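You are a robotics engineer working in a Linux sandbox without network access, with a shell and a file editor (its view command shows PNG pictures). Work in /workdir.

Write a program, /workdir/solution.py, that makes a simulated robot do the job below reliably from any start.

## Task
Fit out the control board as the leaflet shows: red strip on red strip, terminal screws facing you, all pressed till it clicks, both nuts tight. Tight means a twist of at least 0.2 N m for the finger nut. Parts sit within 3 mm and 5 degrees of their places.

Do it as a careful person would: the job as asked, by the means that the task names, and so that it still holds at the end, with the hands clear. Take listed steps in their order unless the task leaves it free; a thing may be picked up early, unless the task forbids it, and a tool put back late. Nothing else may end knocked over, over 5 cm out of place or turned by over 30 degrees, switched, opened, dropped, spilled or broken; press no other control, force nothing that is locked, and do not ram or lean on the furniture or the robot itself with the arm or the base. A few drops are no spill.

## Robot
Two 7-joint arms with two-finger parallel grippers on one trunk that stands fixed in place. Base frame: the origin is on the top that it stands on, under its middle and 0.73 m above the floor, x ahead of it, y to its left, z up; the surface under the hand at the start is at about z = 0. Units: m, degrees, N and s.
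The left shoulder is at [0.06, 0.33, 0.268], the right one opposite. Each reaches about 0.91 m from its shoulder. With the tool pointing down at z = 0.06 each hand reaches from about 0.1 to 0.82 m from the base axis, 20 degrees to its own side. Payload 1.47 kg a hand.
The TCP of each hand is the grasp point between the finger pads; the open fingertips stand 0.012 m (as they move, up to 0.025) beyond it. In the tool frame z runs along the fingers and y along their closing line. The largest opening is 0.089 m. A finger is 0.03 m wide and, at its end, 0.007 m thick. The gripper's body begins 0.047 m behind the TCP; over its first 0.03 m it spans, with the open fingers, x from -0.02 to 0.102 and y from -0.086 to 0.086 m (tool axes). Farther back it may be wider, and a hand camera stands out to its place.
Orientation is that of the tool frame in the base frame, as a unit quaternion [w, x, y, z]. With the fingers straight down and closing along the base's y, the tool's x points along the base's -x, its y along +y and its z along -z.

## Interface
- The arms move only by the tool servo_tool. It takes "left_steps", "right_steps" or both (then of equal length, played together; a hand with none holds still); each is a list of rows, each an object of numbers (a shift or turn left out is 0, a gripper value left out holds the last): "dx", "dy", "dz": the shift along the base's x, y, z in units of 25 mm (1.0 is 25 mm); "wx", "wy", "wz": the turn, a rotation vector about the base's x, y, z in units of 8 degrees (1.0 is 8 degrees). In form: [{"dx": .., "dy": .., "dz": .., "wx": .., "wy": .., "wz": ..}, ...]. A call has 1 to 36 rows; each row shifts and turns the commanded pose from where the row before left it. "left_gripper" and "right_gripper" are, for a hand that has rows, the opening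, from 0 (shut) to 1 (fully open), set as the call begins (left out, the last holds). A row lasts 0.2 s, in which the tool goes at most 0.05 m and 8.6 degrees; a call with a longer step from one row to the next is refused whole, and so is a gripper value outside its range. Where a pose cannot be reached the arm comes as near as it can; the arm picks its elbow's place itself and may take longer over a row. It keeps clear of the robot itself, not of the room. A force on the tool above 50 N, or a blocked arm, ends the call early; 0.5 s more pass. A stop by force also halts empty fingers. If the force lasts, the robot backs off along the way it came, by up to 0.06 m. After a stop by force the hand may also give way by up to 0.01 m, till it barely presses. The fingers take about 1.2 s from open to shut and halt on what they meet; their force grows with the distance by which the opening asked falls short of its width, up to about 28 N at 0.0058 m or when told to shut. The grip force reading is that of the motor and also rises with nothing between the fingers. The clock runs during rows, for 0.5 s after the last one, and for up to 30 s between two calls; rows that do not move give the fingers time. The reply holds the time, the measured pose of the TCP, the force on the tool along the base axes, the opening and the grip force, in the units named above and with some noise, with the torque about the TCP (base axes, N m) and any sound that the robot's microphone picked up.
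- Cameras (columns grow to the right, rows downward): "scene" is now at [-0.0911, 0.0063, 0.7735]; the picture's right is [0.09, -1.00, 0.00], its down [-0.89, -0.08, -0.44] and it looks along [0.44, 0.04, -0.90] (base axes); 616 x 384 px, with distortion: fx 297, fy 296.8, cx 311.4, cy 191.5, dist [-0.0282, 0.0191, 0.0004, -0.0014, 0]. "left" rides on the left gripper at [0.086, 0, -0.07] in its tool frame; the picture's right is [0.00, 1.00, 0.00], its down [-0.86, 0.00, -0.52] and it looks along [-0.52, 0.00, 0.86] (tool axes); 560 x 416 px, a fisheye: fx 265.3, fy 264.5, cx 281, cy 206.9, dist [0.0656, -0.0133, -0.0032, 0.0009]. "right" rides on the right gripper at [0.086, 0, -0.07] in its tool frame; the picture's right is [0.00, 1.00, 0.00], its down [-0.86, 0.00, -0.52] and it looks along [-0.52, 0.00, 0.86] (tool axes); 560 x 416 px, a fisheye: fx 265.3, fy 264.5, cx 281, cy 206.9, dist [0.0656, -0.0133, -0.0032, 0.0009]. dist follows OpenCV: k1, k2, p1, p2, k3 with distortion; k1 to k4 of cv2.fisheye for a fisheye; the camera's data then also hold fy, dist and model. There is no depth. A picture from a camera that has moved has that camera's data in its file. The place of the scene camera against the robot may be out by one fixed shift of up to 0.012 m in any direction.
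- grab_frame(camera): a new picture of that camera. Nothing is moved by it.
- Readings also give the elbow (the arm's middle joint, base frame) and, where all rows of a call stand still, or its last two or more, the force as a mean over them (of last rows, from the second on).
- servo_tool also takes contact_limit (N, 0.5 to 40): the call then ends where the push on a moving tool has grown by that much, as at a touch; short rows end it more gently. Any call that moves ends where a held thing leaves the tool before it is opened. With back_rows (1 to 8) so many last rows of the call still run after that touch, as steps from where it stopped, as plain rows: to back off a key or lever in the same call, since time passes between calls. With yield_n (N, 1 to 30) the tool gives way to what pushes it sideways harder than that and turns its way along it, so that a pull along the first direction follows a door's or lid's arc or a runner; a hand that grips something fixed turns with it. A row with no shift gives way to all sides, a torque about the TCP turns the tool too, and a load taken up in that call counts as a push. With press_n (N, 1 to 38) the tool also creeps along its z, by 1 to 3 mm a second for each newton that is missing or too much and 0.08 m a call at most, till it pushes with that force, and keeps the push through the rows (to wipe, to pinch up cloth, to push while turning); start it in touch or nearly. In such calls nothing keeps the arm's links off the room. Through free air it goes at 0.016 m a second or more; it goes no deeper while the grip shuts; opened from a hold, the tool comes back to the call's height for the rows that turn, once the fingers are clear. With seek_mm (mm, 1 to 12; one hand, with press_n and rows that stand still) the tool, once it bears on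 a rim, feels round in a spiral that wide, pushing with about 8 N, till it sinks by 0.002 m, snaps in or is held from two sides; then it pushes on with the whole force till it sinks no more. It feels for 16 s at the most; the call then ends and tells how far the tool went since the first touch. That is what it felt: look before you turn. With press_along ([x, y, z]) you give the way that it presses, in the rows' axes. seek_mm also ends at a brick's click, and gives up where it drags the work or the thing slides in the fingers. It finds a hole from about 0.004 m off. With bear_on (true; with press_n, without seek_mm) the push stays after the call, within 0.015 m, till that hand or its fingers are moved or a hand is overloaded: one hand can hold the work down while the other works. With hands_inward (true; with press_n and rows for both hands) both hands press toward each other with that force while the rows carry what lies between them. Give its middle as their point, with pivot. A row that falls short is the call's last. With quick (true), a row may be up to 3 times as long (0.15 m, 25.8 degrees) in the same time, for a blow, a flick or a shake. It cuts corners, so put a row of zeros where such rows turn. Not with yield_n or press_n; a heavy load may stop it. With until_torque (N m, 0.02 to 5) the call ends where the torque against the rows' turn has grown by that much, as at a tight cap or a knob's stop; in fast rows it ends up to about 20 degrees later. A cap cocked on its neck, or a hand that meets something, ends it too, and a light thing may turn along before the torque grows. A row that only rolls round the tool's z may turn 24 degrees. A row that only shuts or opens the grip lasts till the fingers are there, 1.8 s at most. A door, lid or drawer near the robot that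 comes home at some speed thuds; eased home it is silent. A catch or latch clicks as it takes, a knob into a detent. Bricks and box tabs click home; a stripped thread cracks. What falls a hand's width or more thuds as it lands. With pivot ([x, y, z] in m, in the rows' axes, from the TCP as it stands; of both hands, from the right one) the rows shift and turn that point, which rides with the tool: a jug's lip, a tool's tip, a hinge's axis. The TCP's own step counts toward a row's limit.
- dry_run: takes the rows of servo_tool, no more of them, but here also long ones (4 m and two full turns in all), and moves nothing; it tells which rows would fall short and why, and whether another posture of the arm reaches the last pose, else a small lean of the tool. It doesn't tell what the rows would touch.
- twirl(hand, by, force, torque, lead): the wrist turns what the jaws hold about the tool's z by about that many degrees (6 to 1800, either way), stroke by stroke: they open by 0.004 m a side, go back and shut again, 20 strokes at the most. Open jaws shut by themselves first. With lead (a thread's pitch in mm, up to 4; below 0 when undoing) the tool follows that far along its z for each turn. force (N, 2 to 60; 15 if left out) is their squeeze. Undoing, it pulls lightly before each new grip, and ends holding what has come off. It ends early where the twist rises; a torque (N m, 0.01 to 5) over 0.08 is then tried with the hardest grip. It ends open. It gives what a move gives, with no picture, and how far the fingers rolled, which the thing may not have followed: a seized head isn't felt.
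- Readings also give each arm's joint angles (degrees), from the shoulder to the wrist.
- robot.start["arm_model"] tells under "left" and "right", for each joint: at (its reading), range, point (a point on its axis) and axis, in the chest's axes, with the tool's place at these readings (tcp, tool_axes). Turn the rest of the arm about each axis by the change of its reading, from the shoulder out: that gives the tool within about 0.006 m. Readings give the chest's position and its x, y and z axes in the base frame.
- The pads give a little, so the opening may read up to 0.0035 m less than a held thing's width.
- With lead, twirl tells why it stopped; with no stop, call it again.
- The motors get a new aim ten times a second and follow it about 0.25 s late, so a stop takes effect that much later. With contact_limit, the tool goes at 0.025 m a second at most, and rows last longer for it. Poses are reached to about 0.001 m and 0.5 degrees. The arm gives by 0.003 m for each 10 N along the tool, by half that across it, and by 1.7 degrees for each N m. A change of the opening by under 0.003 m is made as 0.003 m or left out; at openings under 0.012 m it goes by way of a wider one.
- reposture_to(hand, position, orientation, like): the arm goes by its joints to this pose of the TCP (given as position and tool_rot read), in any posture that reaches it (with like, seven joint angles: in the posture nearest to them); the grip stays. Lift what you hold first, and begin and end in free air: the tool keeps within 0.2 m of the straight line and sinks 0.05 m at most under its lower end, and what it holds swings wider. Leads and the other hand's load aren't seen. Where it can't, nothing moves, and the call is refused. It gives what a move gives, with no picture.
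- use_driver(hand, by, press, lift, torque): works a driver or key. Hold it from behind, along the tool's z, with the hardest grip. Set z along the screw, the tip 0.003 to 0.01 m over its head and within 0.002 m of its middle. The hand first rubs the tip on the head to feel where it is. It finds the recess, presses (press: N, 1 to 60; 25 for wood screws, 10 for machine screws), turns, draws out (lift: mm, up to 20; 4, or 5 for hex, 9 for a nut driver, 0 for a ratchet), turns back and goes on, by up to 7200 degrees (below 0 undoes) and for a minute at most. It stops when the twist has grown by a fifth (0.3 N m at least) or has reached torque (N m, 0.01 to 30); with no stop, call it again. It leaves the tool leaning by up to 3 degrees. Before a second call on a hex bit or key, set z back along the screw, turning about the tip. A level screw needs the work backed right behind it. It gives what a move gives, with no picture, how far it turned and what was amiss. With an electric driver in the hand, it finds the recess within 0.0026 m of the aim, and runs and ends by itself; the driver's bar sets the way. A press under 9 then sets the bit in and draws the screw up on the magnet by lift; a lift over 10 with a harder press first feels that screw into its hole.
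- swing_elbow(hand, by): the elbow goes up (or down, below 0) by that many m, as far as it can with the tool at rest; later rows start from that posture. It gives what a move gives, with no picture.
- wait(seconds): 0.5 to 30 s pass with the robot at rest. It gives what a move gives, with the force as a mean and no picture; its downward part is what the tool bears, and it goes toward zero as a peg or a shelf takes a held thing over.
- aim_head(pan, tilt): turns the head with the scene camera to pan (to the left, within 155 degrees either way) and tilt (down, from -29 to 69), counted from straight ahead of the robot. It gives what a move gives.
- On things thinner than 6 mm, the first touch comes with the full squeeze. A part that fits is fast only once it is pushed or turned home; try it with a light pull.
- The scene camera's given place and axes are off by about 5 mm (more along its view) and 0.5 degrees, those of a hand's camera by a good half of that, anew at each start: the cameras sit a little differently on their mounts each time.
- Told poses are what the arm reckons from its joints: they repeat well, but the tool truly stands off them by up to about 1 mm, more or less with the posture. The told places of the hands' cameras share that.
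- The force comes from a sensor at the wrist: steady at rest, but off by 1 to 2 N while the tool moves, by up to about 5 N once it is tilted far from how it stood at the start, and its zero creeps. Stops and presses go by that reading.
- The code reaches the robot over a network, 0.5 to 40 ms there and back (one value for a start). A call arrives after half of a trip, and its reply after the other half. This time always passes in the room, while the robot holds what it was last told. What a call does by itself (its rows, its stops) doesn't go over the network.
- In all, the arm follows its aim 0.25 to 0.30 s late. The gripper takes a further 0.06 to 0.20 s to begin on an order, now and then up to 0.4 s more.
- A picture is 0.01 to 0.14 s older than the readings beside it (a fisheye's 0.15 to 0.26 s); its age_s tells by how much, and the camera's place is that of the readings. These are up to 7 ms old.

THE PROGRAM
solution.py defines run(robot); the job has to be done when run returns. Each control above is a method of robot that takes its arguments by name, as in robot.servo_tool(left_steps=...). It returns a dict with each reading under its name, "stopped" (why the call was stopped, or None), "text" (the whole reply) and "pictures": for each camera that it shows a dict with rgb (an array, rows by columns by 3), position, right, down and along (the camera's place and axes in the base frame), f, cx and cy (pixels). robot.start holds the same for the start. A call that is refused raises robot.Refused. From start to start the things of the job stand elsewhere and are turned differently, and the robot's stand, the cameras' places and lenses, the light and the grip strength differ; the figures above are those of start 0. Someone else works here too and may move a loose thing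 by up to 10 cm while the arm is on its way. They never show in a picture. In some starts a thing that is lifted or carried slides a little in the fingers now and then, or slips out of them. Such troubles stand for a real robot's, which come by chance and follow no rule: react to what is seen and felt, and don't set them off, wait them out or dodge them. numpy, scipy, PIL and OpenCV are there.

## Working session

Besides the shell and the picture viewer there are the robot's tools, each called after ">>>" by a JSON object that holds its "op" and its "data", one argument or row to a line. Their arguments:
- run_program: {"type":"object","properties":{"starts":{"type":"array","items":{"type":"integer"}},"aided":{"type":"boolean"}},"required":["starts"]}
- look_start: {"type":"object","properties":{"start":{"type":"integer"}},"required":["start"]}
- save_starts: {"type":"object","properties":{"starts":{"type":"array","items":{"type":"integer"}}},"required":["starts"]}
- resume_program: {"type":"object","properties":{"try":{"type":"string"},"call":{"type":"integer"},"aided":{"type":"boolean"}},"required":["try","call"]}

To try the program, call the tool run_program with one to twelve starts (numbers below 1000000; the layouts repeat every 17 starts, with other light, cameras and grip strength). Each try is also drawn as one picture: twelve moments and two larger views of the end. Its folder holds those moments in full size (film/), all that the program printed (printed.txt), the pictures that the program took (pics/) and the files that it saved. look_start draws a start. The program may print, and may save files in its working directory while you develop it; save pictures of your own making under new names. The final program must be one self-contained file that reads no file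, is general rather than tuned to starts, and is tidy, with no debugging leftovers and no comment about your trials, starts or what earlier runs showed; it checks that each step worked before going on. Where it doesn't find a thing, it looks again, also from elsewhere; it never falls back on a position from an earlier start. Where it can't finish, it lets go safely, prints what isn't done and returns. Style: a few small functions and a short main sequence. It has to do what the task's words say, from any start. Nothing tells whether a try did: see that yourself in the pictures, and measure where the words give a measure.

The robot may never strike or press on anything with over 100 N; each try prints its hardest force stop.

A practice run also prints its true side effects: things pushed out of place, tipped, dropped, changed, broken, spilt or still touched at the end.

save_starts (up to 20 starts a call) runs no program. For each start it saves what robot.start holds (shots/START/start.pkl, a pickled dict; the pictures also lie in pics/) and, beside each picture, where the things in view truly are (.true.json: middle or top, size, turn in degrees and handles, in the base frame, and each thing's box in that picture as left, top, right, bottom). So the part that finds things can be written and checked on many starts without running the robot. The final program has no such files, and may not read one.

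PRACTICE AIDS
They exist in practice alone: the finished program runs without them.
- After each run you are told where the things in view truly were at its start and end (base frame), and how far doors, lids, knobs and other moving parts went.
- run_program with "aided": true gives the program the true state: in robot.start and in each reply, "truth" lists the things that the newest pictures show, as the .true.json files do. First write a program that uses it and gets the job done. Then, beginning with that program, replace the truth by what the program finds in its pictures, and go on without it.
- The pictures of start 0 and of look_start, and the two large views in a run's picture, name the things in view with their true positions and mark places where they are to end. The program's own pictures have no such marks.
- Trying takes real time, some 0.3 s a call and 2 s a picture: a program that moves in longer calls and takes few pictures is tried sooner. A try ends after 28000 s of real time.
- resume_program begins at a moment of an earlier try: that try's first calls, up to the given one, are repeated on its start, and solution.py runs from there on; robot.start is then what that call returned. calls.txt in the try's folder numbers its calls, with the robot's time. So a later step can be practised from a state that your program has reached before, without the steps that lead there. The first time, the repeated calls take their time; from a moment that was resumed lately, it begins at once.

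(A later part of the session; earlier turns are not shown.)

```bash
cd /workdir/dev; cat src/a_geom.py src/b_models.py src/c_view.py
```

```text
import contextlib
import functools
import itertools
import math
import re
from dataclasses import dataclass

import cv2
import numpy as np
from scipy.spatial.transform import Rotation

MM = 0.001
X, Y, Z = np.eye(3)
inv, norm = np.linalg.inv, np.linalg.norm


# ---------------------------------------------------------------- poses (4 x 4 matrices)

def pose(axes=np.eye(3), place=(0, 0, 0)):
    matrix = np.eye(4)
    matrix[:3, :3], matrix[:3, 3] = axes, place
    return matrix


def shift(x=0.0, y=0.0, z=0.0):
    return pose(place=(x, y, z))


def turn(axis, degrees):
    return pose(cv2.Rodrigues(math.radians(degrees) * axis)[0])


def nudge(six):
    """Pose from a shift (mm) and a rotation vector (degrees)."""
    return pose(cv2.Rodrigues(np.radians(six[3:]).astype(float))[0], np.asarray(six[:3]) * MM)


def offset(start, end):
    """Shift (mm) and rotation vector (degrees) from one pose to another, in the first one's axes."""
    step = inv(start) @ end
    return np.r_[step[:3, 3] / MM, np.degrees(Rotation.from_matrix(step[:3, :3]).as_rotvec())]


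def is_near(one, other, tolerance):
    """Whether two poses differ by less than so many millimetres and degrees."""
    return norm(offset(one, other).reshape(2, 3), axis=1).max() < tolerance


def carry(matrix, points):
    return np.asarray(points) @ matrix[:3, :3].T + matrix[:3, 3]


def about(point, motion):
    """The same motion, with its turn made round a point."""
    return shift(*point) @ motion @ shift(*-np.asarray(point))


def unit(vector):
    return vector / norm(vector, axis=-1, keepdims=True)


def distance_to(points, start, end):
    """The least distance of some points from a line segment."""
    share = np.clip((points - start) @ (end - start) / norm(end - start) ** 2, 0, 1)
    return norm(points - start - share[:, None] * (end - start), axis=1).min()


def bearing(vector):
    return math.degrees(math.atan2(vector[1], vector[0]))


def wrap(degrees):
    return (degrees + 180) % 360 - 180


def pointing_down(place, camera_side, pitch=0):
    """Tool pose with the fingers down and the camera toward a bearing; a pitch raises the camera."""
    return shift(*place) @ turn(Z, camera_side + 180) @ turn(Y, 180 + pitch)


# ---------------------------------------------------------------- solid models (sizes in mm)

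@dataclass
class Solid:
    """A convex body: its corners, and its faces as rows of outward normal and minus distance."""
    material: str
    corners: np.ndarray
    planes: np.ndarray

    def moved(self, matrix):
        return Solid(self.material, carry(matrix, self.corners), self.planes @ inv(matrix))

    def points(self, spacing):
        """A grid of points over the faces of the solid's bounding box."""
        axes = [np.linspace(low, high, 2 + int((high - low) / spacing))
                for low, high in zip(self.corners.min(0), self.corners.max(0))]
        grid = np.stack(np.meshgrid(*axes), -1).reshape(-1, 3)
        return grid[((grid == grid.min(0)) | (grid == grid.max(0))).any(1)]


def prism(material, outline, low, high):
    outline = np.asarray(outline, float) * MM
    normals = unit(np.cross(np.c_[np.roll(outline, -1, 0) - outline, 0 * outline[:, 0]], Z))
    sides = np.c_[normals, -(normals[:, :2] * outline).sum(1)]
    corners = np.array([[x, y, z * MM] for z in (low, high) for x, y in outline])
    return Solid(material, corners, np.vstack([sides, [0, 0, 1, -high * MM], [0, 0, -1, low * MM]]))


def box(material, length, width, low, high, x=0, y=0):
    outline = np.array([[-1, -1], [1, -1], [1, 1], [-1, 1]]) * [length / 2, width / 2]
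    return prism(material, outline + [x, y], low, high)


def rod(material, diameter, low, high, x=0, y=0, sides=16):
    angles = np.arange(sides) * 2 * np.pi / sides
    return prism(material, np.c_[np.cos(angles), np.sin(angles)] * diameter / 2 + [x, y], low, high)


def walls(material, length, width, wall, low, high, x=0, y=0):
    """The four walls round a rectangular pocket, by their outer size."""
    return ([box(material, length, wall, low, high, x, y + side * (width - wall) / 2) for side in (-1, 1)]
            + [box(material, wall, width, low, high, x + side * (length - wall) / 2, y) for side in (-1, 1)])


class Shape:
    """Solids in one frame. Faces of one material that look the same way share a tint."""

    def __init__(self, solids):
        self.solids = solids
        self.corners = np.vstack([solid.corners for solid in solids])
        self.middle = (self.corners.min(0) + self.corners.max(0)) / 2
        self.radius = norm(self.corners - self.middle, axis=1).max()
        index = {}
        self.tints = [np.array([index.setdefault((solid.material, *np.round(plane[:3] * 0.9)), len(index))
                                for plane in solid.planes]) for solid in solids]
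        self.materials = [key[0] for key in index]


# ---------------------------------------------------------------- the kit
# A part's frame lies in the middle of its foot, with the axes that it has when fitted. The board's
# frame lies under its middle, x away from the robot and y to the left.

PCB_TOP, SOCKET_TOP, RAIL_TOP, STUD_TOP = 10.4, 18.4, 14.4, 52.6
DRIVER_SOCKETS = [(34, y) for y in (70, 42, 14, -14, -42, -70)]
RADIO_SOCKET = (-6, -42)
FUSE_SOCKETS = [(-36, y) for y in (72, 46, 20)]
TERMINAL_SOCKETS = [(-40, y) for y in (-14, -42, -70)]
STUDS = [(34, 96), (34, -96)]


def board_shape():
    def header(x, y, row):
        return (walls('red', 21.8, 4.4, 1.25, PCB_TOP, SOCKET_TOP, x, y + row)
                + walls('black', 21.8, 4.4, 1.25, PCB_TOP, SOCKET_TOP, x, y - row)
                + [box('black', 21.8, 2 * row - 4.4, PCB_TOP, SOCKET_TOP, x, y)])

    solids = [box('purple', 138, 211.5, 0, 6.8), box('pcb', 127, 178, 6.8, PCB_TOP),
              box('metal', 12, 14, PCB_TOP, 15.9, -2.2, 79), *header(*RADIO_SOCKET, 8.89)]
    for side, stud in zip((1, -1), STUDS):
        solids += [box('purple', 132, 17, 6.8, RAIL_TOP, 0, side * 97.5), box('purple', 2.5, 178, 6.8, 12.5, side * 64.7),
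                   rod('metal', 5.4, RAIL_TOP, STUD_TOP, *stud, sides=8)]
    for (x, y), label in zip(DRIVER_SOCKETS, ['blue'] * 4 + ['gold'] * 2):
        solids += [*header(x, y, 6.35), rod('white', 6.7, 16.3, 16.6, 53.9, y, sides=8),
                   box(label, 6.5, 16, PCB_TOP, PCB_TOP + 0.1, 17.3, y)]
    for (x, y), label in zip(FUSE_SOCKETS, ('red', 'blue', 'yellow')):
        solids += [*walls('black', 21, 7.6, 2.2, PCB_TOP, 18.9, x, y),
                   box(label, 8.6, 18.2, PCB_TOP, PCB_TOP + 0.1, -53.9, y)]
    for x, y in TERMINAL_SOCKETS:
        solids += walls('green', 11, 18, 1.6, PCB_TOP, SOCKET_TOP, x, y)
    return Shape(solids)


def tray_shape():
    """The grey plate with empty pockets that lies beside the board."""
    return Shape([box('grey', 89, 145, 0, 4)] + [wall for y in (-50, 0, 50) for wall in (
        walls('grey', 21, 7.6, 2.2, 4, 12, -25, y) + walls('grey', 11, 18, 1.6, 4, 12, 28, y))])


def module_solids(row, material):
    solids = [box(material, 20.2, 2 * row - 2.4, 8.2, 10.3)]
    for side, strip in ((1, 'red'), (-1, 'black')):
        solids += [box(strip, 20.2, 2.4, 6.1, 10.3, 0, side * row)]
        solids += [box('pin', 0.7, 0.7, 0, 10.6, 2.54 * x, side * row) for x in np.arange(-3.5, 4)]
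    return solids


def driver_shape(colour):
    fins = [box(colour, 1.25, 10.1, 12.4, 23, 2.57 * x) for x in np.arange(-2.5, 3)]
    return Shape(module_solids(6.35, 'black') + [box(colour, 14.1, 10.1, 10.3, 12.4)] + fins)


def radio_shape():
    return Shape(module_solids(8.89, 'blue') + [box('metal', 13.3, 12.9, 10.3, 13.6, -2.2)])


def fuse_shape(colour):
    return Shape([box(colour, 18.3, 4, 6.5, 17), box(colour, 19, 5.1, 17, 18.9)]
                 + [box('metal', 5, 0.7, 0, 6.5, x) for x in (-4.6, 4.6)])


def terminal_shape():
    screws = [rod('metal', 4.6, 0, 6.3, -15.3, y, sides=8).moved(turn(Y, 90) @ turn(X, 180)) for y in (-3.9, 3.9)]
    holes = [box('black', 4.4, 4.4, 20.6, 20.7, -0.4, y) for y in (-3.9, 3.9)]
    return Shape([box('green', 12.3, 15, 7.9, 20.6), box('green', 6.7, 14.1, 0, 7.9)] + screws + holes)


def pillar_shape():
    return Shape([rod('orange', 14, 0, 26), rod('hole', 6.9, -0.05, 26.05)])


def nut_shape():
    return Shape([rod('black', 25.7, 5, 13.2), rod('black', 14, 0, 5), rod('hole', 6.4, -0.05, 13.25)])


def bridge_shape():
    corner = np.array([[22, 100.7], [20.4, 104.4], [16.7, 106]])
    outline = np.vstack([corner, corner[::-1] * [-1, 1], -corner, corner[::-1] * [1, -1]])
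    return Shape([prism('grey', outline, 0, 3.8)] + [rod('hole', 7.3, 3.8, 3.9, 0, y) for _, y in STUDS]
                 + [solid for y in (-41, 0, 41)
                    for solid in (box('black', 40.2, 40.2, 3.8, 13.1, 0, y), rod('white', 12.3, 13.1, 13.5, 0, y))])


@dataclass(eq=False)
class Kind:
    name: str
    shape: Shape
    colour: str   # the material by which it is spotted
    rests: list   # the turns from upright in which it lies still, the commonest first
    twins: list   # the turns round its z that leave it as it was
    holds: list   # how it may be held to be fitted: the axis along which the fingers close, the fingertips' height

    def resting(self, rest, yaw=0):
        """Its pose when it lies on z = 0 with its middle over the origin."""
        turned = turn(Z, yaw) @ rest
        return shift(*-carry(turned, self.shape.middle)[:2], -carry(turned, self.shape.corners)[:, 2].min()) @ turned

    def points(self):
        return np.vstack([solid.points(max(MM, self.shape.radius / 35)) for solid in self.shape.solids])

    def grips(self):
        """Its poses in the tool frame, with the widths there, in which it can be fitted."""
        grips = []
        for (axis, height), side in itertools.product(self.holds, (1, -1)):
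            held = self.points[self.points[:, 2] > height * MM] @ axis
            place = axis * (held.max() + held.min()) / 2 + Z * (height * MM + fingertip(np.ptp(held)))
            grips.append((inv(pose(np.c_[side * np.cross(Z, axis), side * axis, -Z], place)), np.ptp(held)))
        return grips


UPRIGHT, OVERTURNED, HALF_TURN = pose(), turn(X, 180), turn(Z, 180)
ROUND = [turn(Z, angle) for angle in range(0, 360, 30)]
BOARD, TRAY = board_shape(), tray_shape()
BLUE_DRIVER, GOLD_DRIVER = (
    Kind(f'{colour} driver', driver_shape(colour), colour,
         [turn(X, 102), turn(X, -102), UPRIGHT, OVERTURNED, turn(Y, 103), turn(Y, -103)], [UPRIGHT], [(Y, 13)])
    for colour in ('blue', 'gold'))
RADIO = Kind('radio module', radio_shape(), 'blue',
             [UPRIGHT, OVERTURNED, turn(X, 80), turn(X, -80), turn(Y, 80), turn(Y, -80)], [UPRIGHT],
             [(X, 7), (Y, 7), (X, 11), (Y, 11)])
FUSES = [Kind(f'{amps} A fuse', fuse_shape(colour), colour, [turn(X, 88), turn(Y, 88), OVERTURNED],
              [UPRIGHT, HALF_TURN], [(Y, 13)]) for amps, colour in ((10, 'red'), (15, 'blue'), (20, 'yellow'))]
TERMINAL = Kind('terminal block', terminal_shape(), 'green',
                [turn(Y, -90), turn(Y, 90), turn(X, 90), turn(X, -90), UPRIGHT, OVERTURNED], [UPRIGHT],
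                [(X, 14), (Y, 14)])
PILLAR = Kind('pillar', pillar_shape(), 'orange', [UPRIGHT, turn(X, 90)], ROUND, [(X, 14)])
BRIDGE = Kind('fan bridge', bridge_shape(), 'grey', [UPRIGHT], [UPRIGHT, HALF_TURN], [(X, 1)])
NUT = Kind('finger nut', nut_shape(), 'black', [UPRIGHT, OVERTURNED, turn(X, 90), turn(X, 40)], ROUND,
           [(X, 4), (X, 9.5)])
KINDS = [BLUE_DRIVER, GOLD_DRIVER, RADIO, *FUSES, TERMINAL, PILLAR, BRIDGE, NUT]


@dataclass(eq=False)
class Part:
    kind: Kind
    pose: np.ndarray
    score: float = 0.0  # how much of the pictures (mm2) it explains

    def lies_like(self, other):
        return self.kind is other.kind and any(norm(offset(self.pose @ twin, other.pose)[3:]) < 35
                                               for twin in self.kind.twins)

    @property
    def middle(self):
        return carry(self.pose, self.kind.shape.middle)

    @property
    def item(self):
        return self.kind.shape, self.pose


# ---------------------------------------------------------------- the gripper (tool frame)

FULL_OPENING = 0.0888
CAMERA_MOUNT = shift(0.086, 0, -0.07) @ turn(Y, -31.15) @ turn(Z, 90)
PALM = [box('white', 50, 130, -70, -47), box('white', 76, 130, -140, -70), box('black', 65, 50, -110, -47, 72),
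        box('black', 40, 50, -130, -72, -50), rod('white', 88, -300, -140, sides=8)]


def fingertip(opening):
    """How far the fingertips stand beyond the TCP; they swing forward as they shut."""
    return math.sqrt(0.055 ** 2 - (opening / 2 - 0.00894) ** 2) - 0.03004


@functools.lru_cache(maxsize=64)
def finger_shape(opening):
    end, gap = fingertip(opening) / MM, opening / MM / 2
    return Shape([box('black', width, outer - inner, end - back, end - front, 0, side * (gap + (inner + outer) / 2))
                  for side in (-1, 1) for width, inner, outer, front, back in (
                      (30, 0, 6.6, 0, 36), (15, 2, 12.6, 11, 42), (24, 4, 21, 37, 60), (22, 15, 45, 48, 65))])


@functools.lru_cache(maxsize=64)
def finger_points(opening):
    return np.vstack([solid.points(2.5 * MM) for solid in finger_shape(opening).solids])


def hands_clash(one, one_opening, other, other_opening):
    """Whether two grippers at these poses would touch."""
    for (tool, opening), (facing, width) in itertools.permutations([(one, one_opening), (other, other_opening)]):
        fingers, palm = (carry(inv(tool) @ facing, points) for points in (finger_points(width), PALM_POINTS))
        for solids, points, margin in ((finger_shape(opening).solids, fingers, 0.3 * MM),
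                                       (PALM, np.vstack([fingers, palm]), 6 * MM)):
            if any(((points @ solid.planes[:, :3].T + solid.planes[:, 3]).max(1) < margin).any() for solid in solids):
                return True
    return False


PALM_POINTS = np.vstack([solid.points(15 * MM) for solid in PALM[:-1]]
                        + [np.linspace(*np.split(PALM[-1].corners, 2), 9).reshape(-1, 3)])
ROBOT_BASE = Shape([rod('grey', 104, 0, 112), box('black', 136, 60, 0, 112)]
                   + [box('black', 130, 44, 0, 280 + 175 * step, -40 - 22 * step) for step in range(4)]
                   + [rod('white', diameter, 0, height, x, y) for y in (-330, 330)
                      for diameter, height, x in ((154, 60, 68), (94, 360, 60))])


# ---------------------------------------------------------------- colours

WOOD = np.array([190.0, 150.0, 105.0])
PALETTE = {  # in a picture balanced on the wood: colour, least and most light, gloss, spread of the hue
    'wood': (WOOD, 0.3, 1.3, 0.25, 0.036),
    'blue': ((35, 80, 180), 0.15, 1.25, 0.6, 0.075),
    'gold': ((200, 135, 20), 0.2, 1.6, 0.25, 0.07),
    'yellow': ((235, 195, 25), 0.3, 1.3, 0.4, 0.06),
    'orange': ((215, 100, 20), 0.25, 1.25, 0.4, 0.06),
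    'red': ((200, 35, 30), 0.12, 1.3, 0.7, 0.07),
    'green': ((62, 165, 78), 0.12, 1.3, 0.4, 0.085),
    'pcb': ((30, 80, 48), 0.3, 1.3, 0.9, 0.07),
    'purple': ((100, 65, 160), 0.25, 1.3, 0.6, 0.07),
    'black': ((45, 43, 41), 0.05, 1.9, 0, 0.07),
    'hole': ((24, 12, 8), 0.05, 2.5, 0, 0.2),
    'pin': ((170, 135, 55), 0.2, 1.8, 0.2, 0.09),
    'grey': ((188, 177, 162), 0.45, 1.2, 0, 0.04),
    'white': ((225, 215, 200), 0.65, 1.25, 0, 0.05),
    'metal': ((160, 153, 143), 0.3, 1.7, 0, 0.06),
}


@functools.lru_cache(maxsize=None)
def colour_table(material):
    """For every colour, in steps of four, how unlike the material it is (0 to 1)."""
    colour, least, most, gloss, spread = PALETTE[material]

    def features(rgb):
        level = rgb.max(0) + 25
        return np.float32([(rgb[0] - rgb[1]) / level / spread, (rgb[1] - rgb[2]) / level / spread / 1.2,
                           np.log(level) / 0.2])

    colours = features(np.indices((64, 64, 64)).reshape(3, -1) * 4.0 + 2)
    apart = np.full(64 ** 3, np.inf, np.float32)
    for light, sheen in itertools.product(np.linspace(least ** 0.5, most ** 0.5, 8) ** 2, np.linspace(0, 1, 6)):
        pale = sheen * gloss * min(light, 1.1)
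        shade = np.minimum(light * (np.array(colour) * (1 - pale) + max(*colour, 200) * pale), 255)
        apart = np.minimum(apart, ((colours - features(shade[:, None])) ** 2).sum(0) + 2 * sheen ** 2)
    return apart / (apart + 6)


def balance(rgb):
    """Channel gains that give the wood in a picture its usual colour."""
    pixels = rgb[::3, ::3].reshape(-1, 3).astype(float) + 1
    tone = np.log(pixels[:, :2] / pixels[:, 1:])
    usual = np.log(WOOD[:2] / WOOD[1:])
    for spread in (0.2, 0.12, 0.08):
        wooden = (norm(tone - usual, axis=1) < spread) & (pixels[:, 0] > 70)
        if wooden.sum() < 200:
            return np.ones(3)
        usual = np.median(tone[wooden], 0)
    return WOOD / np.median(pixels[wooden], 0)


# ---------------------------------------------------------------- pictures and model fitting

PALM_ROW, LENS_CIRCLE, LENS_BLUR, EDGE_NOISE = 358, 290, 0.75, 12.0


class View:
    """A picture with its camera (x to the right, y down, z ahead) and the hand that carries it."""

    def __init__(self, picture, camera, tool=None, opening=0.0):
        self.rgb = (picture['rgb'] * balance(picture['rgb'])).astype(np.float32)
        self.camera, self.tool, self.opening = camera, tool, opening
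        self.focal = np.array([picture['f'], picture['fy']])
        self.centre = np.array([picture['cx'], picture['cy']])
        self.fisheye, self.dist = picture['model'] == 'fisheye', picture['dist']
        self.framed, fingers = np.zeros((2, *self.rgb.shape[:2]), np.uint8)
        self.framed[2:PALM_ROW if self.fisheye else -2, 2:-2] = 1
        if self.fisheye:
            self.framed &= norm(np.dstack(np.indices(fingers.shape)[::-1]) - self.centre, axis=-1) < LENS_CIRCLE
            for solid in finger_shape(round(opening, 4)).solids:
                outline = self.pixels(carry(tool, solid.points(10 * MM)))
                cv2.fillConvexPoly(fingers, cv2.convexHull(np.int32(outline + 0.5)), 1)
        self.clear = self.framed & ~grow(fingers, 7 if self.fisheye else 0)

    def pixels(self, points):
        x, y, z = np.moveaxis(carry(inv(self.camera), points), -1, 0)
        aside = np.hypot(x, y) + 1e-9
        ray = np.arctan2(aside, z) if self.fisheye else np.minimum(aside / np.maximum(z, 1e-6), 1.5)
        bent = ray * np.polyval([*self.dist[:4 if self.fisheye else 2][::-1], 1], ray * ray)
        return np.stack([x, y], -1) * (bent / aside)[..., None] * self.focal + self.centre

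    def sample(self, points, past_fingers=True):
        """The colours at a grid of points, and where the picture holds them."""
        pixels = self.pixels(points).astype(np.float32)
        held = cv2.remap(self.clear if past_fingers else self.framed, pixels, None, cv2.INTER_NEAREST)
        return cv2.remap(self.rgb, pixels, None, cv2.INTER_CUBIC), held > 0


class Patch:
    """An undistorted square cut from a view round a point, seen square on to an axis or to the line of sight."""

    def __init__(self, view, point, radius, axis=None, pitch=0.0, past_fingers=True):
        self.view, self.point = view, np.asarray(point, float)
        sight = self.point - view.camera[:3, 3]
        ahead = unit(sight) if axis is None else axis * np.sign(axis @ sight)
        right = unit(np.cross(np.cross(ahead, view.camera[:3, 0]), ahead))
        self.camera = pose(np.c_[right, np.cross(ahead, right), ahead], view.camera[:3, 3])
        self.size = int(2 * radius / max(pitch, norm(sight) / view.focal[0]))
        self.pitch = 2 * radius / self.size
        self.rgb, self.usable = view.sample(self.points(), past_fingers)
        self.shades = np.clip(self.rgb / 4, 0, 63).astype(np.int32) @ np.int32([64 * 64, 64, 1])

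    def ticks(self, fine=1):
        """The slopes of the rays through the columns and through the rows."""
        steps = ((np.arange(self.size * fine) + 0.5) / fine - self.size / 2) * self.pitch
        x, y, z = carry(inv(self.camera), self.point)
        return np.float32((x + steps) / z), np.float32((y + steps) / z)

    def points(self):
        rays = np.dstack([*np.meshgrid(*self.ticks()), np.ones((self.size, self.size))])
        return carry(self.camera, rays * carry(inv(self.camera), self.point)[2])

    def unlike(self, material):
        return colour_table(material)[self.shades]

    def unexplained(self, items):
        """How unlike each pixel is to the (shape, pose) pairs on the bare table."""
        return np.min([self.unlike(name) + ~grow(cover > 0, 2) * np.float32(0.2 if name == 'wood' else 1)
                       for name, cover in self.materials(items).items()], 0)

    def materials(self, items, fine=1):
        """For each material that (shape, pose) pairs would show, the share of each pixel that it covers."""
        names = np.array(['wood'] + [name for shape, _ in items for name in shape.materials])
        tints = self.render(items, fine)[0]
        return {name: cv2.resize(np.float32(names == name)[tints], (self.size,) * 2, interpolation=cv2.INTER_AREA)
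                for name in set(names)}

    def render(self, items, fine=1):
        """The tint (0 for none) and the inverse depth that (shape, pose) pairs give each pixel."""
        columns, rows = self.ticks(fine)
        tints, nearness = np.zeros((len(rows),) * 2, np.int32), np.zeros((len(rows),) * 2, np.float32)
        first = 1
        for shape, placed in items:
            ahead = inv(self.camera) @ placed
            back = inv(ahead)
            for solid, tint in zip(shape.solids, shape.tints):
                corners = carry(ahead, solid.corners)
                flat = corners[:, :2] / np.maximum(corners[:, 2:], 1e-4)
                (x0, y0), (x1, y1) = flat.min(0), flat.max(0)
                (left, right), (top, bottom) = columns.searchsorted((x0, x1)), rows.searchsorted((y0, y1))
                if left == right or top == bottom:
                    continue
                planes = solid.planes @ back
                front = planes[:, 3] > 0
                a, b, c = (planes[:, :3] / -(planes[:, 3:] + 1e-12)).T.astype(np.float32)[..., None, None]
                meet = (a * columns[left:right] + c) + b * rows[top:bottom, None]
                entries, window = meet[front], np.s_[top:bottom, left:right]
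                entry = entries.min(0, initial=1e6)
                seen = (entry >= meet[~front].max(0)) & (entry > nearness[window]) & front.any()
                if seen.any():
                    nearness[window][seen] = entry[seen]
                    tints[window][seen] = first + tint[front][entries[:, seen].argmin(0)]
            first += len(shape.materials)
        return tints, nearness


def blur(image, sigma):
    return cv2.GaussianBlur(image, (0, 0), sigma).reshape(image.shape)


def grow(mask, pixels):
    return cv2.dilate(mask.astype(np.uint8), np.ones((2 * pixels + 1,) * 2, np.uint8)) > 0


def compare(patch, scenes, sigma):
    """Least-squares terms for the edges of the first scene; each further scene is one step of a variable."""
    fine, size = (1 if sigma > 2 else 2 if patch.size > 130 else 3), patch.size

    def band(image, extra):
        soft = blur(image.astype(np.float32) * patch.usable[..., None], math.hypot(sigma, extra))
        return (soft - blur(soft, 2 + 2 * sigma)).reshape(size * size, -1)

    tints = [patch.render(scene, fine)[0] for scene in scenes]
    used, index = np.unique(tints[0], return_inverse=True)
    cell = np.arange(size * fine) // fine
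    cover = np.bincount(((cell[:, None] * size + cell) * len(used) + index).ravel(), minlength=size * size * len(used))
    basis, seen = band(cover.reshape(size, size, -1) / fine ** 2, LENS_BLUR), band(patch.rgb, 0)
    clear = np.float32(~grow(~patch.usable, 2)).ravel()
    weight = clear
    for _ in range(2):
        solve = np.linalg.solve(basis.T @ (basis * weight[:, None]) + 0.01 * np.eye(len(used)), basis.T * weight)
        colours = solve @ seen
        error = seen - basis @ colours
        misfit = (error ** 2).sum(1) / EDGE_NOISE ** 2
        weight = clear / (1 + misfit)
    palette = np.tile(np.median(colours, 0), (max(t.max() for t in tints) + 1, 1)).astype(np.float32)
    palette[used] = colours
    drawn = [band(cv2.resize(palette[t], (size, size), interpolation=cv2.INTER_AREA), LENS_BLUR) for t in tints]
    slopes = np.array([image - drawn[0] for image in drawn[1:]]).reshape(-1, size * size, 3)
    slopes = (slopes - basis @ (solve @ slopes)).reshape(-1, size * size * 3)
    weighted = slopes * np.repeat(weight, 3) / (EDGE_NOISE * 4 * sigma) ** 2
    gain = (clear * (np.log1p((seen ** 2).sum(1) / EDGE_NOISE ** 2) - np.log1p(misfit))).sum()
    return weighted @ slopes.T, weighted @ error.ravel(), gain


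def fit(patches, scene, steps, leeway, sigmas):
    """Variables, starting from zero, at which scene(variables, view) matches the edges in the patches."""
    steps, values = np.asarray(steps, float), np.zeros(len(steps))
    for sigma in sigmas:
        for _ in range(5):
            steps = -steps
            moves = np.diag(steps * sigma)
            terms = [compare(patch, [scene(values + move, patch.view) for move in (0 * steps, *moves)], sigma)
                     for patch in patches]
            curvature, slope, gain = (sum(term) for term in zip(*terms))
            prior = moves / leeway
            update = 1.3 * np.linalg.solve(curvature + prior @ prior, slope - prior @ (values / leeway))
            values = values + moves @ update
            if np.abs(update).max() < 0.4:
                break
    return values, gain


def refine(patches, items, pivot, leeway, sigmas=(2.1, 1.2, 0.7), fixed=()):
    """The motion that brings (shape, pose) pairs onto their edges; leeway (mm, degrees) is in the pivot's frame."""
    free = np.flatnonzero(leeway)
    step = min(patch.pitch for patch in patches) / MM * 0.7
    steps = np.repeat([step, math.degrees(step * MM / min(items[0][0].radius, patches[0].size * step * MM))], 3)

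    def motion(values):
        return pivot @ nudge(np.bincount(free, values, 6)) @ inv(pivot)

    values, gain = fit(patches, lambda values, view: [(shape, motion(values) @ at) for shape, at in items] + list(fixed),
                       steps[free], np.array(leeway, float)[free], sigmas)
    return motion(values), gain


def search(patch, shape, poses, background=(), slide=0.0):
    """Slides each pose over the patch by colour. Gives (score, match, pose), the best first: the score is the area
    (mm2) that the shape explains better than the background, the match how well it and its surroundings look."""
    plain, room = patch.unexplained(background), patch.size // 4
    costs = {name: patch.unlike(name) for name in set(shape.materials)}
    merits = {name: plain - cost for name, cost in costs.items()}
    costs['rim'] = 2 * np.maximum(plain - 0.4, 0)
    merits['rim'] = -costs['rim'] / 2
    costs, merits = ({name: np.pad(np.float32(image * patch.usable), room) for name, image in images.items()}
                     for images in (costs, merits))
    usable, found = np.pad(patch.usable, room), []
    for placed in poses:
        covers = patch.materials([(shape, placed)], 2)
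        body = covers.pop('wood') < 1
        if not body.any():
            found.append((0, 0, placed))
            continue
        covers['rim'] = np.float32(grow(body, 1 + round(3 * MM / patch.pitch)) & ~grow(body, 1))
        left, top, width, height = cv2.boundingRect(np.uint8(covers['rim'] + body))
        covers = {name: cover[top:top + height, left:left + width] for name, cover in covers.items() if cover.any()}
        scores = sum(cv2.matchTemplate(merits[name], cover, cv2.TM_CCORR) for name, cover in covers.items())
        moves = (np.indices(scores.shape)[::-1].transpose(1, 2, 0) - [left + room, top + room]) * patch.pitch
        row, column = np.unravel_index(np.argmax(scores - 1e9 * (norm(moves, axis=-1) > slide + 1e-6)), scores.shape)
        window = np.s_[row:row + height, column:column + width]
        area = sum((cover * usable[window]).sum() for name, cover in covers.items() if name != 'rim')
        wrong = sum((cover * costs[name][window]).sum() for name, cover in covers.items())
        found.append((scores[row, column] * (patch.pitch / MM) ** 2, (area - wrong) / (area + 1),
                      shift(*patch.camera[:3, :2] @ moves[row, column]) @ placed))
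    return sorted(found, key=lambda entry: -entry[0])
```

```bash
cd /workdir/dev; cat src/d_arm.py
```

```text
# ---------------------------------------------------------------- what stands on the table

class Trouble(Exception):
    """A step didn't work out; the message says how."""


class Terrain:
    """Height maps of the known and of the strange things, and a map of where loose things lie, in cells of 1 mm."""
    CORNER, CELLS = np.array([-0.15, -0.85]), (1000, 1700)
    LOOSE_HEIGHT, TALLEST, SLOPE = 0.028, 0.29, 3.2

    def __init__(self):
        self.strange = np.zeros(self.CELLS, np.float32)
        self.loose = np.zeros(self.CELLS, bool)
        self.robot = self.layer([(ROBOT_BASE, pose())])
        self.set_known([])

    def cells(self, points):
        return tuple(np.clip(np.rint((points[..., axis] - self.CORNER[axis]) / MM).astype(int), 0, size - 1)
                     for axis, size in enumerate(self.CELLS))

    def beyond(self, x):
        return np.indices(self.CELLS, np.int16)[0] > (x - self.CORNER[0]) / MM

    def layer(self, items):
        """The height map of (shape, pose) pairs."""
        heights = np.zeros(self.CELLS, np.float32)
        solids = (carry(placed, solid.corners) for shape, placed in items for solid in shape.solids)
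        for corners in sorted(solids, key=lambda corners: corners[:, 2].max()):
            outline = cv2.convexHull(np.int32(self.cells(corners)[::-1]).T.copy())
            cv2.fillConvexPoly(heights, outline, float(corners[:, 2].max()))
        return heights

    def set_known(self, items):
        self.ground = self.layer(items)
        self.known = np.maximum(self.robot, self.ground)
        self.update()

    def set_strange(self, covered, wall=1.0):
        """Takes what covers these cells to rise as steeply as a standing leaflet; a wall stands beyond some x."""
        rows = np.arange(self.CELLS[0], dtype=np.float32)[:, None]
        behind = cv2.dilate(rows - np.maximum.accumulate(rows * ~covered), np.ones((1, 25), np.uint8)) * MM
        self.strange = np.minimum(behind * self.SLOPE + 0.015, self.TALLEST) * covered + self.beyond(wall)
        self.update()

    def update(self):
        self.heights = np.maximum(self.known, self.strange)
        self.grown = {margin: cv2.dilate(self.heights, cv2.getStructuringElement(cv2.MORPH_ELLIPSE, (2 * margin + 1,) * 2))
                      for margin in (2, 9)}

    def clearance(self, points, margin=9):
        """The least height of the points over what stands within a margin (2 or 9 mm) of them."""
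        return (points[..., 2] - self.grown[margin][self.cells(points)]).min(-1)

    def room(self):
        """For each cell, how far the bare table reaches round it."""
        return cv2.distanceTransform(np.uint8(~self.loose & (self.heights == 0)), cv2.DIST_L2, 3) * MM

    def may_bear(self, point):
        """Whether a loose part could lie at a point."""
        return self.robot[self.cells(point)] < 0.1 and self.strange[self.cells(point)] < 0.04

    def crowding(self, points):
        """How many of the points may be inside loose things."""
        return np.count_nonzero(self.loose[self.cells(points)] & (points[:, 2] < self.LOOSE_HEIGHT))


# ---------------------------------------------------------------- the arms

LINKS = [(0, 0, 0), (0, 0, 0.293), (0.0525, 0, 0), (-0.0775, 0, 0.3425), (0, 0, 0), (-0.076, 0, 0), (0, 0, 0.247)]
EASY_LOW, EASY_HIGH = np.array([-130, -75, -1, 50, -110, 15, -168]), np.array([130, 85, 1, 176, 110, 135, 168])


class Link:
    """The robot's controls, with the latest readings."""

    def __init__(self, robot):
        self.robot, self.readings = robot, robot.start
        self.clicked = False  # set when the microphone picks up a click

    def call(self, control, **arguments):
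        try:
            self.readings = getattr(self.robot, control)(**arguments)
        except self.robot.Refused as refusal:
            raise Trouble(f'{control} was refused: {refusal}') from refusal
        self.clicked |= any(line.startswith('heard') and ('snap' in line or 'click' in line)
                           for line in self.readings['text'].splitlines())
        return self.readings

    def picture(self, camera):
        picture = self.robot.grab_frame(camera=camera)['pictures'][camera]
        axes = Rotation.from_matrix(np.c_[picture['right'], picture['down'], picture['along']]).as_matrix()
        return picture, pose(axes, picture['position'])


class Arm:
    def __init__(self, link, side, terrain):
        self.link, self.side, self.terrain = link, side, terrain
        self.sign = 1 if side == 'right' else -1
        self.shoulder = np.array([0.06, -0.33 * self.sign, 0.268])
        self.home = pointing_down((0.27, -0.58 * self.sign, 0.33), -50 * self.sign)
        self.parked = self.posture(self.home)
        self.eye = CAMERA_MOUNT  # the camera's pose in the tool frame
        self.aim = self.tool  # the pose last commanded
        self.other, self.busy = None, False
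        self.load = None  # the kind of part in the fingers and its pose in the tool frame
        self.lying = None  # a pose in which that part can be put down

    def reading(self, name):
        return np.array(self.link.readings[f'{self.side}_{name}'], float)

    @property
    def tool(self):
        return pose(Rotation.from_quat(np.roll(self.reading('tool_rot'), -1)).as_matrix(), self.reading('position'))

    @property
    def joints(self):
        return self.reading('joint angles')

    @property
    def opening(self):
        return float(self.reading('opening'))

    @property
    def fingers(self):
        return finger_shape(round(self.opening, 4)), self.tool

    @property
    def held(self):
        kind, grip = self.load
        return Part(kind, self.tool @ grip)

    def check_load(self):
        if self.opening < 2 * MM:
            raise Trouble(f'the {self.load[0].name} has left the {self.side} hand')

    def look(self):
        picture, camera = self.link.picture(self.side)
        tool = pose((camera @ inv(CAMERA_MOUNT))[:3, :3], self.reading('position'))
        return View(picture, tool @ self.eye, tool, self.opening)

    # --- kinematics

    def chain(self, joints):
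        """The tool's pose and the places of the joints."""
        frame, places = shift(*self.shoulder), []
        for number, (angle, link) in enumerate(zip(joints, LINKS)):
            frame = frame @ turn(Y if number % 2 else Z * self.sign, angle) @ shift(*link)
            places.append(frame[:3, 3])
        return frame @ HALF_TURN, places

    def posture(self, tool):
        """The elbow-up joint angles for a tool pose, or None where they would be awkward."""
        along = tool[:3, 2]
        wrist = tool[:3, 3] - 0.247 * along - self.shoulder
        upper, lower = math.hypot(0.293, 0.0525), math.hypot(0.3425, 0.0775)
        forearm = unit(wrist)
        for _ in range(30):
            aside = unit(forearm - along * (forearm @ along))
            target = wrist - 0.076 * aside
            span = min(max(norm(target), 0.1), upper + lower - 0.005)
            swing = math.atan2(target[1], target[0])
            lift = (math.acos(target[2] / norm(target)) - math.atan2(0.0525, 0.293)
                    - math.acos((upper ** 2 + span ** 2 - lower ** 2) / (2 * upper * span)))
            bend = (math.pi + math.atan2(0.0525, 0.293) + math.atan2(0.0775, 0.3425)
                    - math.acos((upper ** 2 + lower ** 2 - span ** 2) / (2 * upper * lower)))
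            before, slope = forearm, lift + bend
            forearm = np.array([math.sin(slope) * math.cos(swing), math.sin(slope) * math.sin(swing), math.cos(slope)])
            if norm(forearm - before) < 1e-3:
                break
        hinge, wrist_hinge = np.array([-math.sin(swing), math.cos(swing), 0]), np.cross(forearm, along)
        roll = math.atan2(np.cross(hinge, wrist_hinge) @ forearm, hinge @ wrist_hinge)
        spin = math.atan2(np.cross(aside, tool[:3, 0]) @ along, aside @ tool[:3, 0])
        joints = np.degrees([swing * self.sign, lift, 0, bend, roll * self.sign,
                             math.acos(np.clip(forearm @ along, -1, 1)), spin * self.sign])
        reached = norm(forearm - before) < 1e-3 and span == norm(target)
        return joints if reached and (joints >= EASY_LOW).all() and (joints <= EASY_HIGH).all() else None

    def strain(self, tool):
        """How awkward it is to hold the palm and the links at a pose; infinite where that can't be done."""
        joints = self.posture(tool)
        if (joints is None or self.terrain.clearance(self.bulk(joints)) < 0.004
                or self.gap_to(joints, self.other.parked) < 0.005 or self.room(joints) < -0.012):
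            return math.inf
        return self.awkwardness(joints)

    def awkwardness(self, joints):
        """Grows toward the joints' limits, across the robot's front and near the arms' bases."""
        return ((((2 * joints - EASY_LOW - EASY_HIGH) / (EASY_HIGH - EASY_LOW)) ** 4).sum() * 1.3
                + max(joints[0] - 55, 0) / 15 + 600 * max(0.012 - self.room(joints), 0))

    def effort(self, joints):
        """How awkward a posture is, and how far from the present one."""
        return self.awkwardness(joints) + min(np.abs(joints - self.joints).max() / 60, 1)

    def room(self, joints, opening=0.02):
        """How much more than the room that it needs the hand has beside the arms' bases and shoulders."""
        points = carry(self.chain(joints)[0], np.vstack([PALM_POINTS, finger_points(round(opening, 3))[::7]]))
        spare = []
        for arm, swing, needs in ((self, joints[0], (0.075, 0.08)), (self.other, self.other.parked[0], (0.082, 0.095))):
            hinge, top = turn(Z, swing * arm.sign)[:3, 1] * 0.05, arm.shoulder
            spare += [distance_to(points, top * (1, 1, 0) + 0.012 * X, top) - needs[0],
                      distance_to(points, top - hinge, top + hinge) - needs[1]]
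        return min(spare)

    def balls(self, joints):
        """Balls (x, y, z, radius) that enclose the links and the hand."""
        tool, places = self.chain(joints)
        line = [self.shoulder * [1, 1, 0.3], self.shoulder, places[2], places[3], places[5], carry(tool, -0.12 * Z)]
        links = np.vstack([np.linspace(a, b, 4, endpoint=False) for a, b in zip(line, line[1:])])
        hand = carry(tool, [(0, -0.035, -0.09), (0, 0.035, -0.09), (0.075, 0, -0.08), (0, -0.03, -0.035),
                            (0, 0.03, -0.035), (0, 0, 0.012)])
        return np.vstack([np.c_[links, np.repeat([0.06, 0.075, 0.065, 0.055, 0.05], 4)],
                          np.c_[hand, [0.05, 0.05, 0.04, 0.03, 0.03, 0.03]]])

    def bulk(self, joints):
        """Points on the palm, the wrist and the forearm."""
        balls = self.balls(joints)[10:20]
        balls = balls[norm((balls[:, :3] - self.shoulder)[:, :2], axis=1) > 0.14]
        shell = unit(np.array([step for step in itertools.product((-1, 0, 1), (-1, 0, 1), (-1, 0)) if any(step)], float))
        return np.vstack([carry(self.chain(joints)[0], PALM_POINTS),
                          (balls[:, None, :3] + balls[:, None, 3:] * shell).reshape(-1, 3)])

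    def gap_to(self, joints, other_joints):
        mine, theirs = self.balls(joints), self.other.balls(other_joints)
        return (norm(mine[:, None, :3] - theirs[:, :3], axis=-1) - mine[:, 3:] - theirs[:, 3]).min()

    def can_pass(self, joints):
        """Whether the arm, with its fingers and load, stays well clear of the table's things in this posture."""
        tool = self.chain(joints)[0]
        points = carry(tool, finger_points(round(self.opening, 3))[::3])
        if self.load:
            kind, grip = self.load
            points = np.vstack([points, carry(tool @ grip, kind.points[::7])])
        bulk = self.bulk(joints)
        return (min(points[:, 2].min(), bulk[:, 2].min()) > Terrain.LOOSE_HEIGHT + 0.005
                and self.terrain.clearance(points) > 0.008 and self.terrain.clearance(bulk) > 0.004)

    # --- motion

    def servo(self, rows, opening=None, **options):
        if opening is not None:
            options[f'{self.side}_gripper'] = float(np.clip(opening / FULL_OPENING, 0, 1))
        return self.link.call('servo_tool', **{f'{self.side}_steps': rows}, **options)

    def move(self, goal, step, settle=0, **options):
        """Plays a straight line from the commanded pose, which the tool follows only to within a millimetre."""
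        move = goal[:3, 3] - self.aim[:3, 3]
        spin = self.aim[:3, :3] @ offset(self.aim, goal)[3:]
        count = min(math.ceil(max(norm(move) / step, norm(spin) / 7, 1)), 32)
        row = dict(zip(('dx', 'dy', 'dz', 'wx', 'wy', 'wz'), np.r_[move / 0.025, spin / 8] / count))
        stopped = self.servo([row] * count + [{}] * settle, **options)['stopped']
        self.aim = goal if not stopped and is_near(self.tool, goal, 1.8) else self.tool
        return stopped

    def glide(self, goal, settle=2, step=0.03, **options):
        """A straight move through free air."""
        stopped = self.move(goal, step, settle, **options)
        if not stopped and not is_near(self.tool, goal, 1.8):
            stopped = self.move(goal, step, settle)
        if stopped or not is_near(self.tool, goal, 5):
            raise Trouble(f'the {self.side} hand fell short: {stopped or "out of reach"}')

    def feel_to(self, goal, limit=4.0, step=0.004):
        """A slow straight move that ends at a touch; tells how far (m) it stayed short."""
        self.move(goal, step, 1, contact_limit=limit)
        return norm(self.tool[:3, 3] - goal[:3, 3])

    def press(self, force, rows=6):
        """Pushes along the fingers and gives way to the sides."""
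        self.servo([{}] * rows, press_n=force, yield_n=1)
        self.aim = self.tool

    def twirl(self, **options):
        reply = self.link.call('twirl', hand=self.side, **options)
        self.aim = self.tool
        return reply

    def set_opening(self, opening):
        self.servo([{}], opening)

    def route(self, start, joints, goal, margin):
        """The lowest clear way: straight up, across by the joints, straight down. Gives the two corners."""
        def between(one, other):
            return np.linspace(one, other, 2 + int(np.abs(other - one).max() / 4))

        def gaps(posture):
            return np.array([self.gap_to(posture, self.other.joints), 3 * self.room(posture, self.opening)])

        end = self.posture(goal)
        if end is None or gaps(end)[0] < 0:
            return None
        least_gaps = np.minimum(np.minimum(gaps(joints), gaps(end)) - 3 * MM, margin)
        for rise in (0, 0.015, 0.03, 0.05, 0.08, 0.12, 0.18, 0.25, 0.32):
            level = min(start[2, 3], goal[2, 3]) + rise
            up, over = (shift(z=max(level - corner[2, 3], 0)) @ corner for corner in (start, goal))
            first, last = joints if level <= start[2, 3] else self.posture(up), self.posture(over)
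            if first is not None and last is not None and all(map(self.can_pass, between(first, last))) and all(
                    (gaps(passing) > least_gaps).all()
                    for leg in ((joints, first), (first, last), (last, end)) for passing in between(*leg)):
                return up, over
        return None

    def routes(self, goal):
        """Ways to a pose, the direct one if there is one, else over a stop high in front of the shoulder."""
        for margin in (0.04, 0):
            direct = self.route(self.tool, self.joints, goal, margin)
            if direct:
                return [(*direct, goal)]
            for across in (0, 0.15, -0.15):
                stop = pointing_down(self.shoulder + (0.27, across * self.sign, 0.06), 0)
                there = self.route(self.tool, self.joints, stop, margin)
                onward = there and self.route(stop, self.posture(stop), goal, margin)
                if onward:
                    return [(*there, stop), (*onward, goal)]
        return None

    def travel(self, goal, settle=2):
        """Goes to a pose in free air, round whatever is in the way; the other hand makes room if it may."""
        ways = self.routes(goal)
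        if not self.other.busy and (not ways or self.gap_to(self.posture(goal), self.other.joints) < 0.06):
            with self.keeping_still(), contextlib.suppress(Trouble):
                self.other.park()
            ways = self.routes(goal)
        if not ways:
            raise Trouble(f'the {self.side} hand finds no clear way')
        for up, over, end in ways:
            if up[2, 3] > self.tool[2, 3] + MM:
                self.glide(up, settle=0)
            if np.abs(self.posture(over) - self.joints).max() > 12:
                self.swing_to(over, self.posture(over))
            elif over[2, 3] > end[2, 3] + MM:
                self.glide(over, settle=0)
            if end is not goal and over[2, 3] > end[2, 3] + MM:
                self.glide(end, settle=0)
        if settle or not is_near(self.tool, goal, 2):
            self.glide(goal, settle)

    def swing_to(self, goal, joints):
        """Goes by the joints, in legs that keep near a straight line; in short straight lines where that is refused."""
        path = np.linspace(self.joints, joints, 2 + int(np.abs(joints - self.joints).max() / 8))
        poses = np.array([self.chain(posture)[0] for posture in path])
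        places, middle = poses[:, :3, 3], len(path) // 2
        if (norm(places - np.linspace(*places[[0, -1]], len(path)), axis=1).max() > 0.18
                or places[:, 2].min() < places[[0, -1], 2].min() - 0.04):
            self.swing_to(poses[middle], path[middle])
            return self.swing_to(goal, joints)
        try:
            stopped = self.link.call('reposture_to', hand=self.side, position=goal[:3, 3].tolist(), like=joints.tolist(),
                                     orientation=np.roll(Rotation.from_matrix(goal[:3, :3]).as_quat(), 1).tolist())['stopped']
        except Trouble:
            for stop in (*poses[1:-1], goal):
                if self.move(stop, 0.03) or not is_near(self.tool, stop, 5):
                    self.break_free()
                    raise
        else:
            self.aim = self.tool if stopped else goal
            if stopped:
                raise Trouble(f'the {self.side} hand was stopped: {stopped}')

    def break_free(self):
        """Feels its way a little toward the free air over the middle of the table, and off the arms' bases."""
        place = self.aim[:3, 3]
        away = min(((place - arm.shoulder) * (1, 1, 0) for arm in (self, self.other)), key=norm)
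        way = unit((0.3, 0, 0.3) - place) + (norm(away) < 0.2) * (unit(away) + 0.5 * Z)
        self.feel_to(shift(*0.07 * unit(way)) @ self.aim, step=0.005)

    def park(self):
        if not is_near(self.tool, self.home, 10):
            self.travel(self.home, settle=0)

    @contextlib.contextmanager
    def keeping_still(self):
        """Keeps the other hand from sending this one out of its way."""
        before, self.busy = self.busy, True
        try:
            yield
        finally:
            self.busy = before

    @contextlib.contextmanager
    def retreating(self, refuge, opening):
        """Takes the hand back to a pose in free air should a step at close quarters go wrong."""
        try:
            yield
        except Trouble:
            if not self.load:
                self.set_opening(max(opening, self.opening + 0.004))
            self.move(refuge, 0.004, 2)
            raise
```

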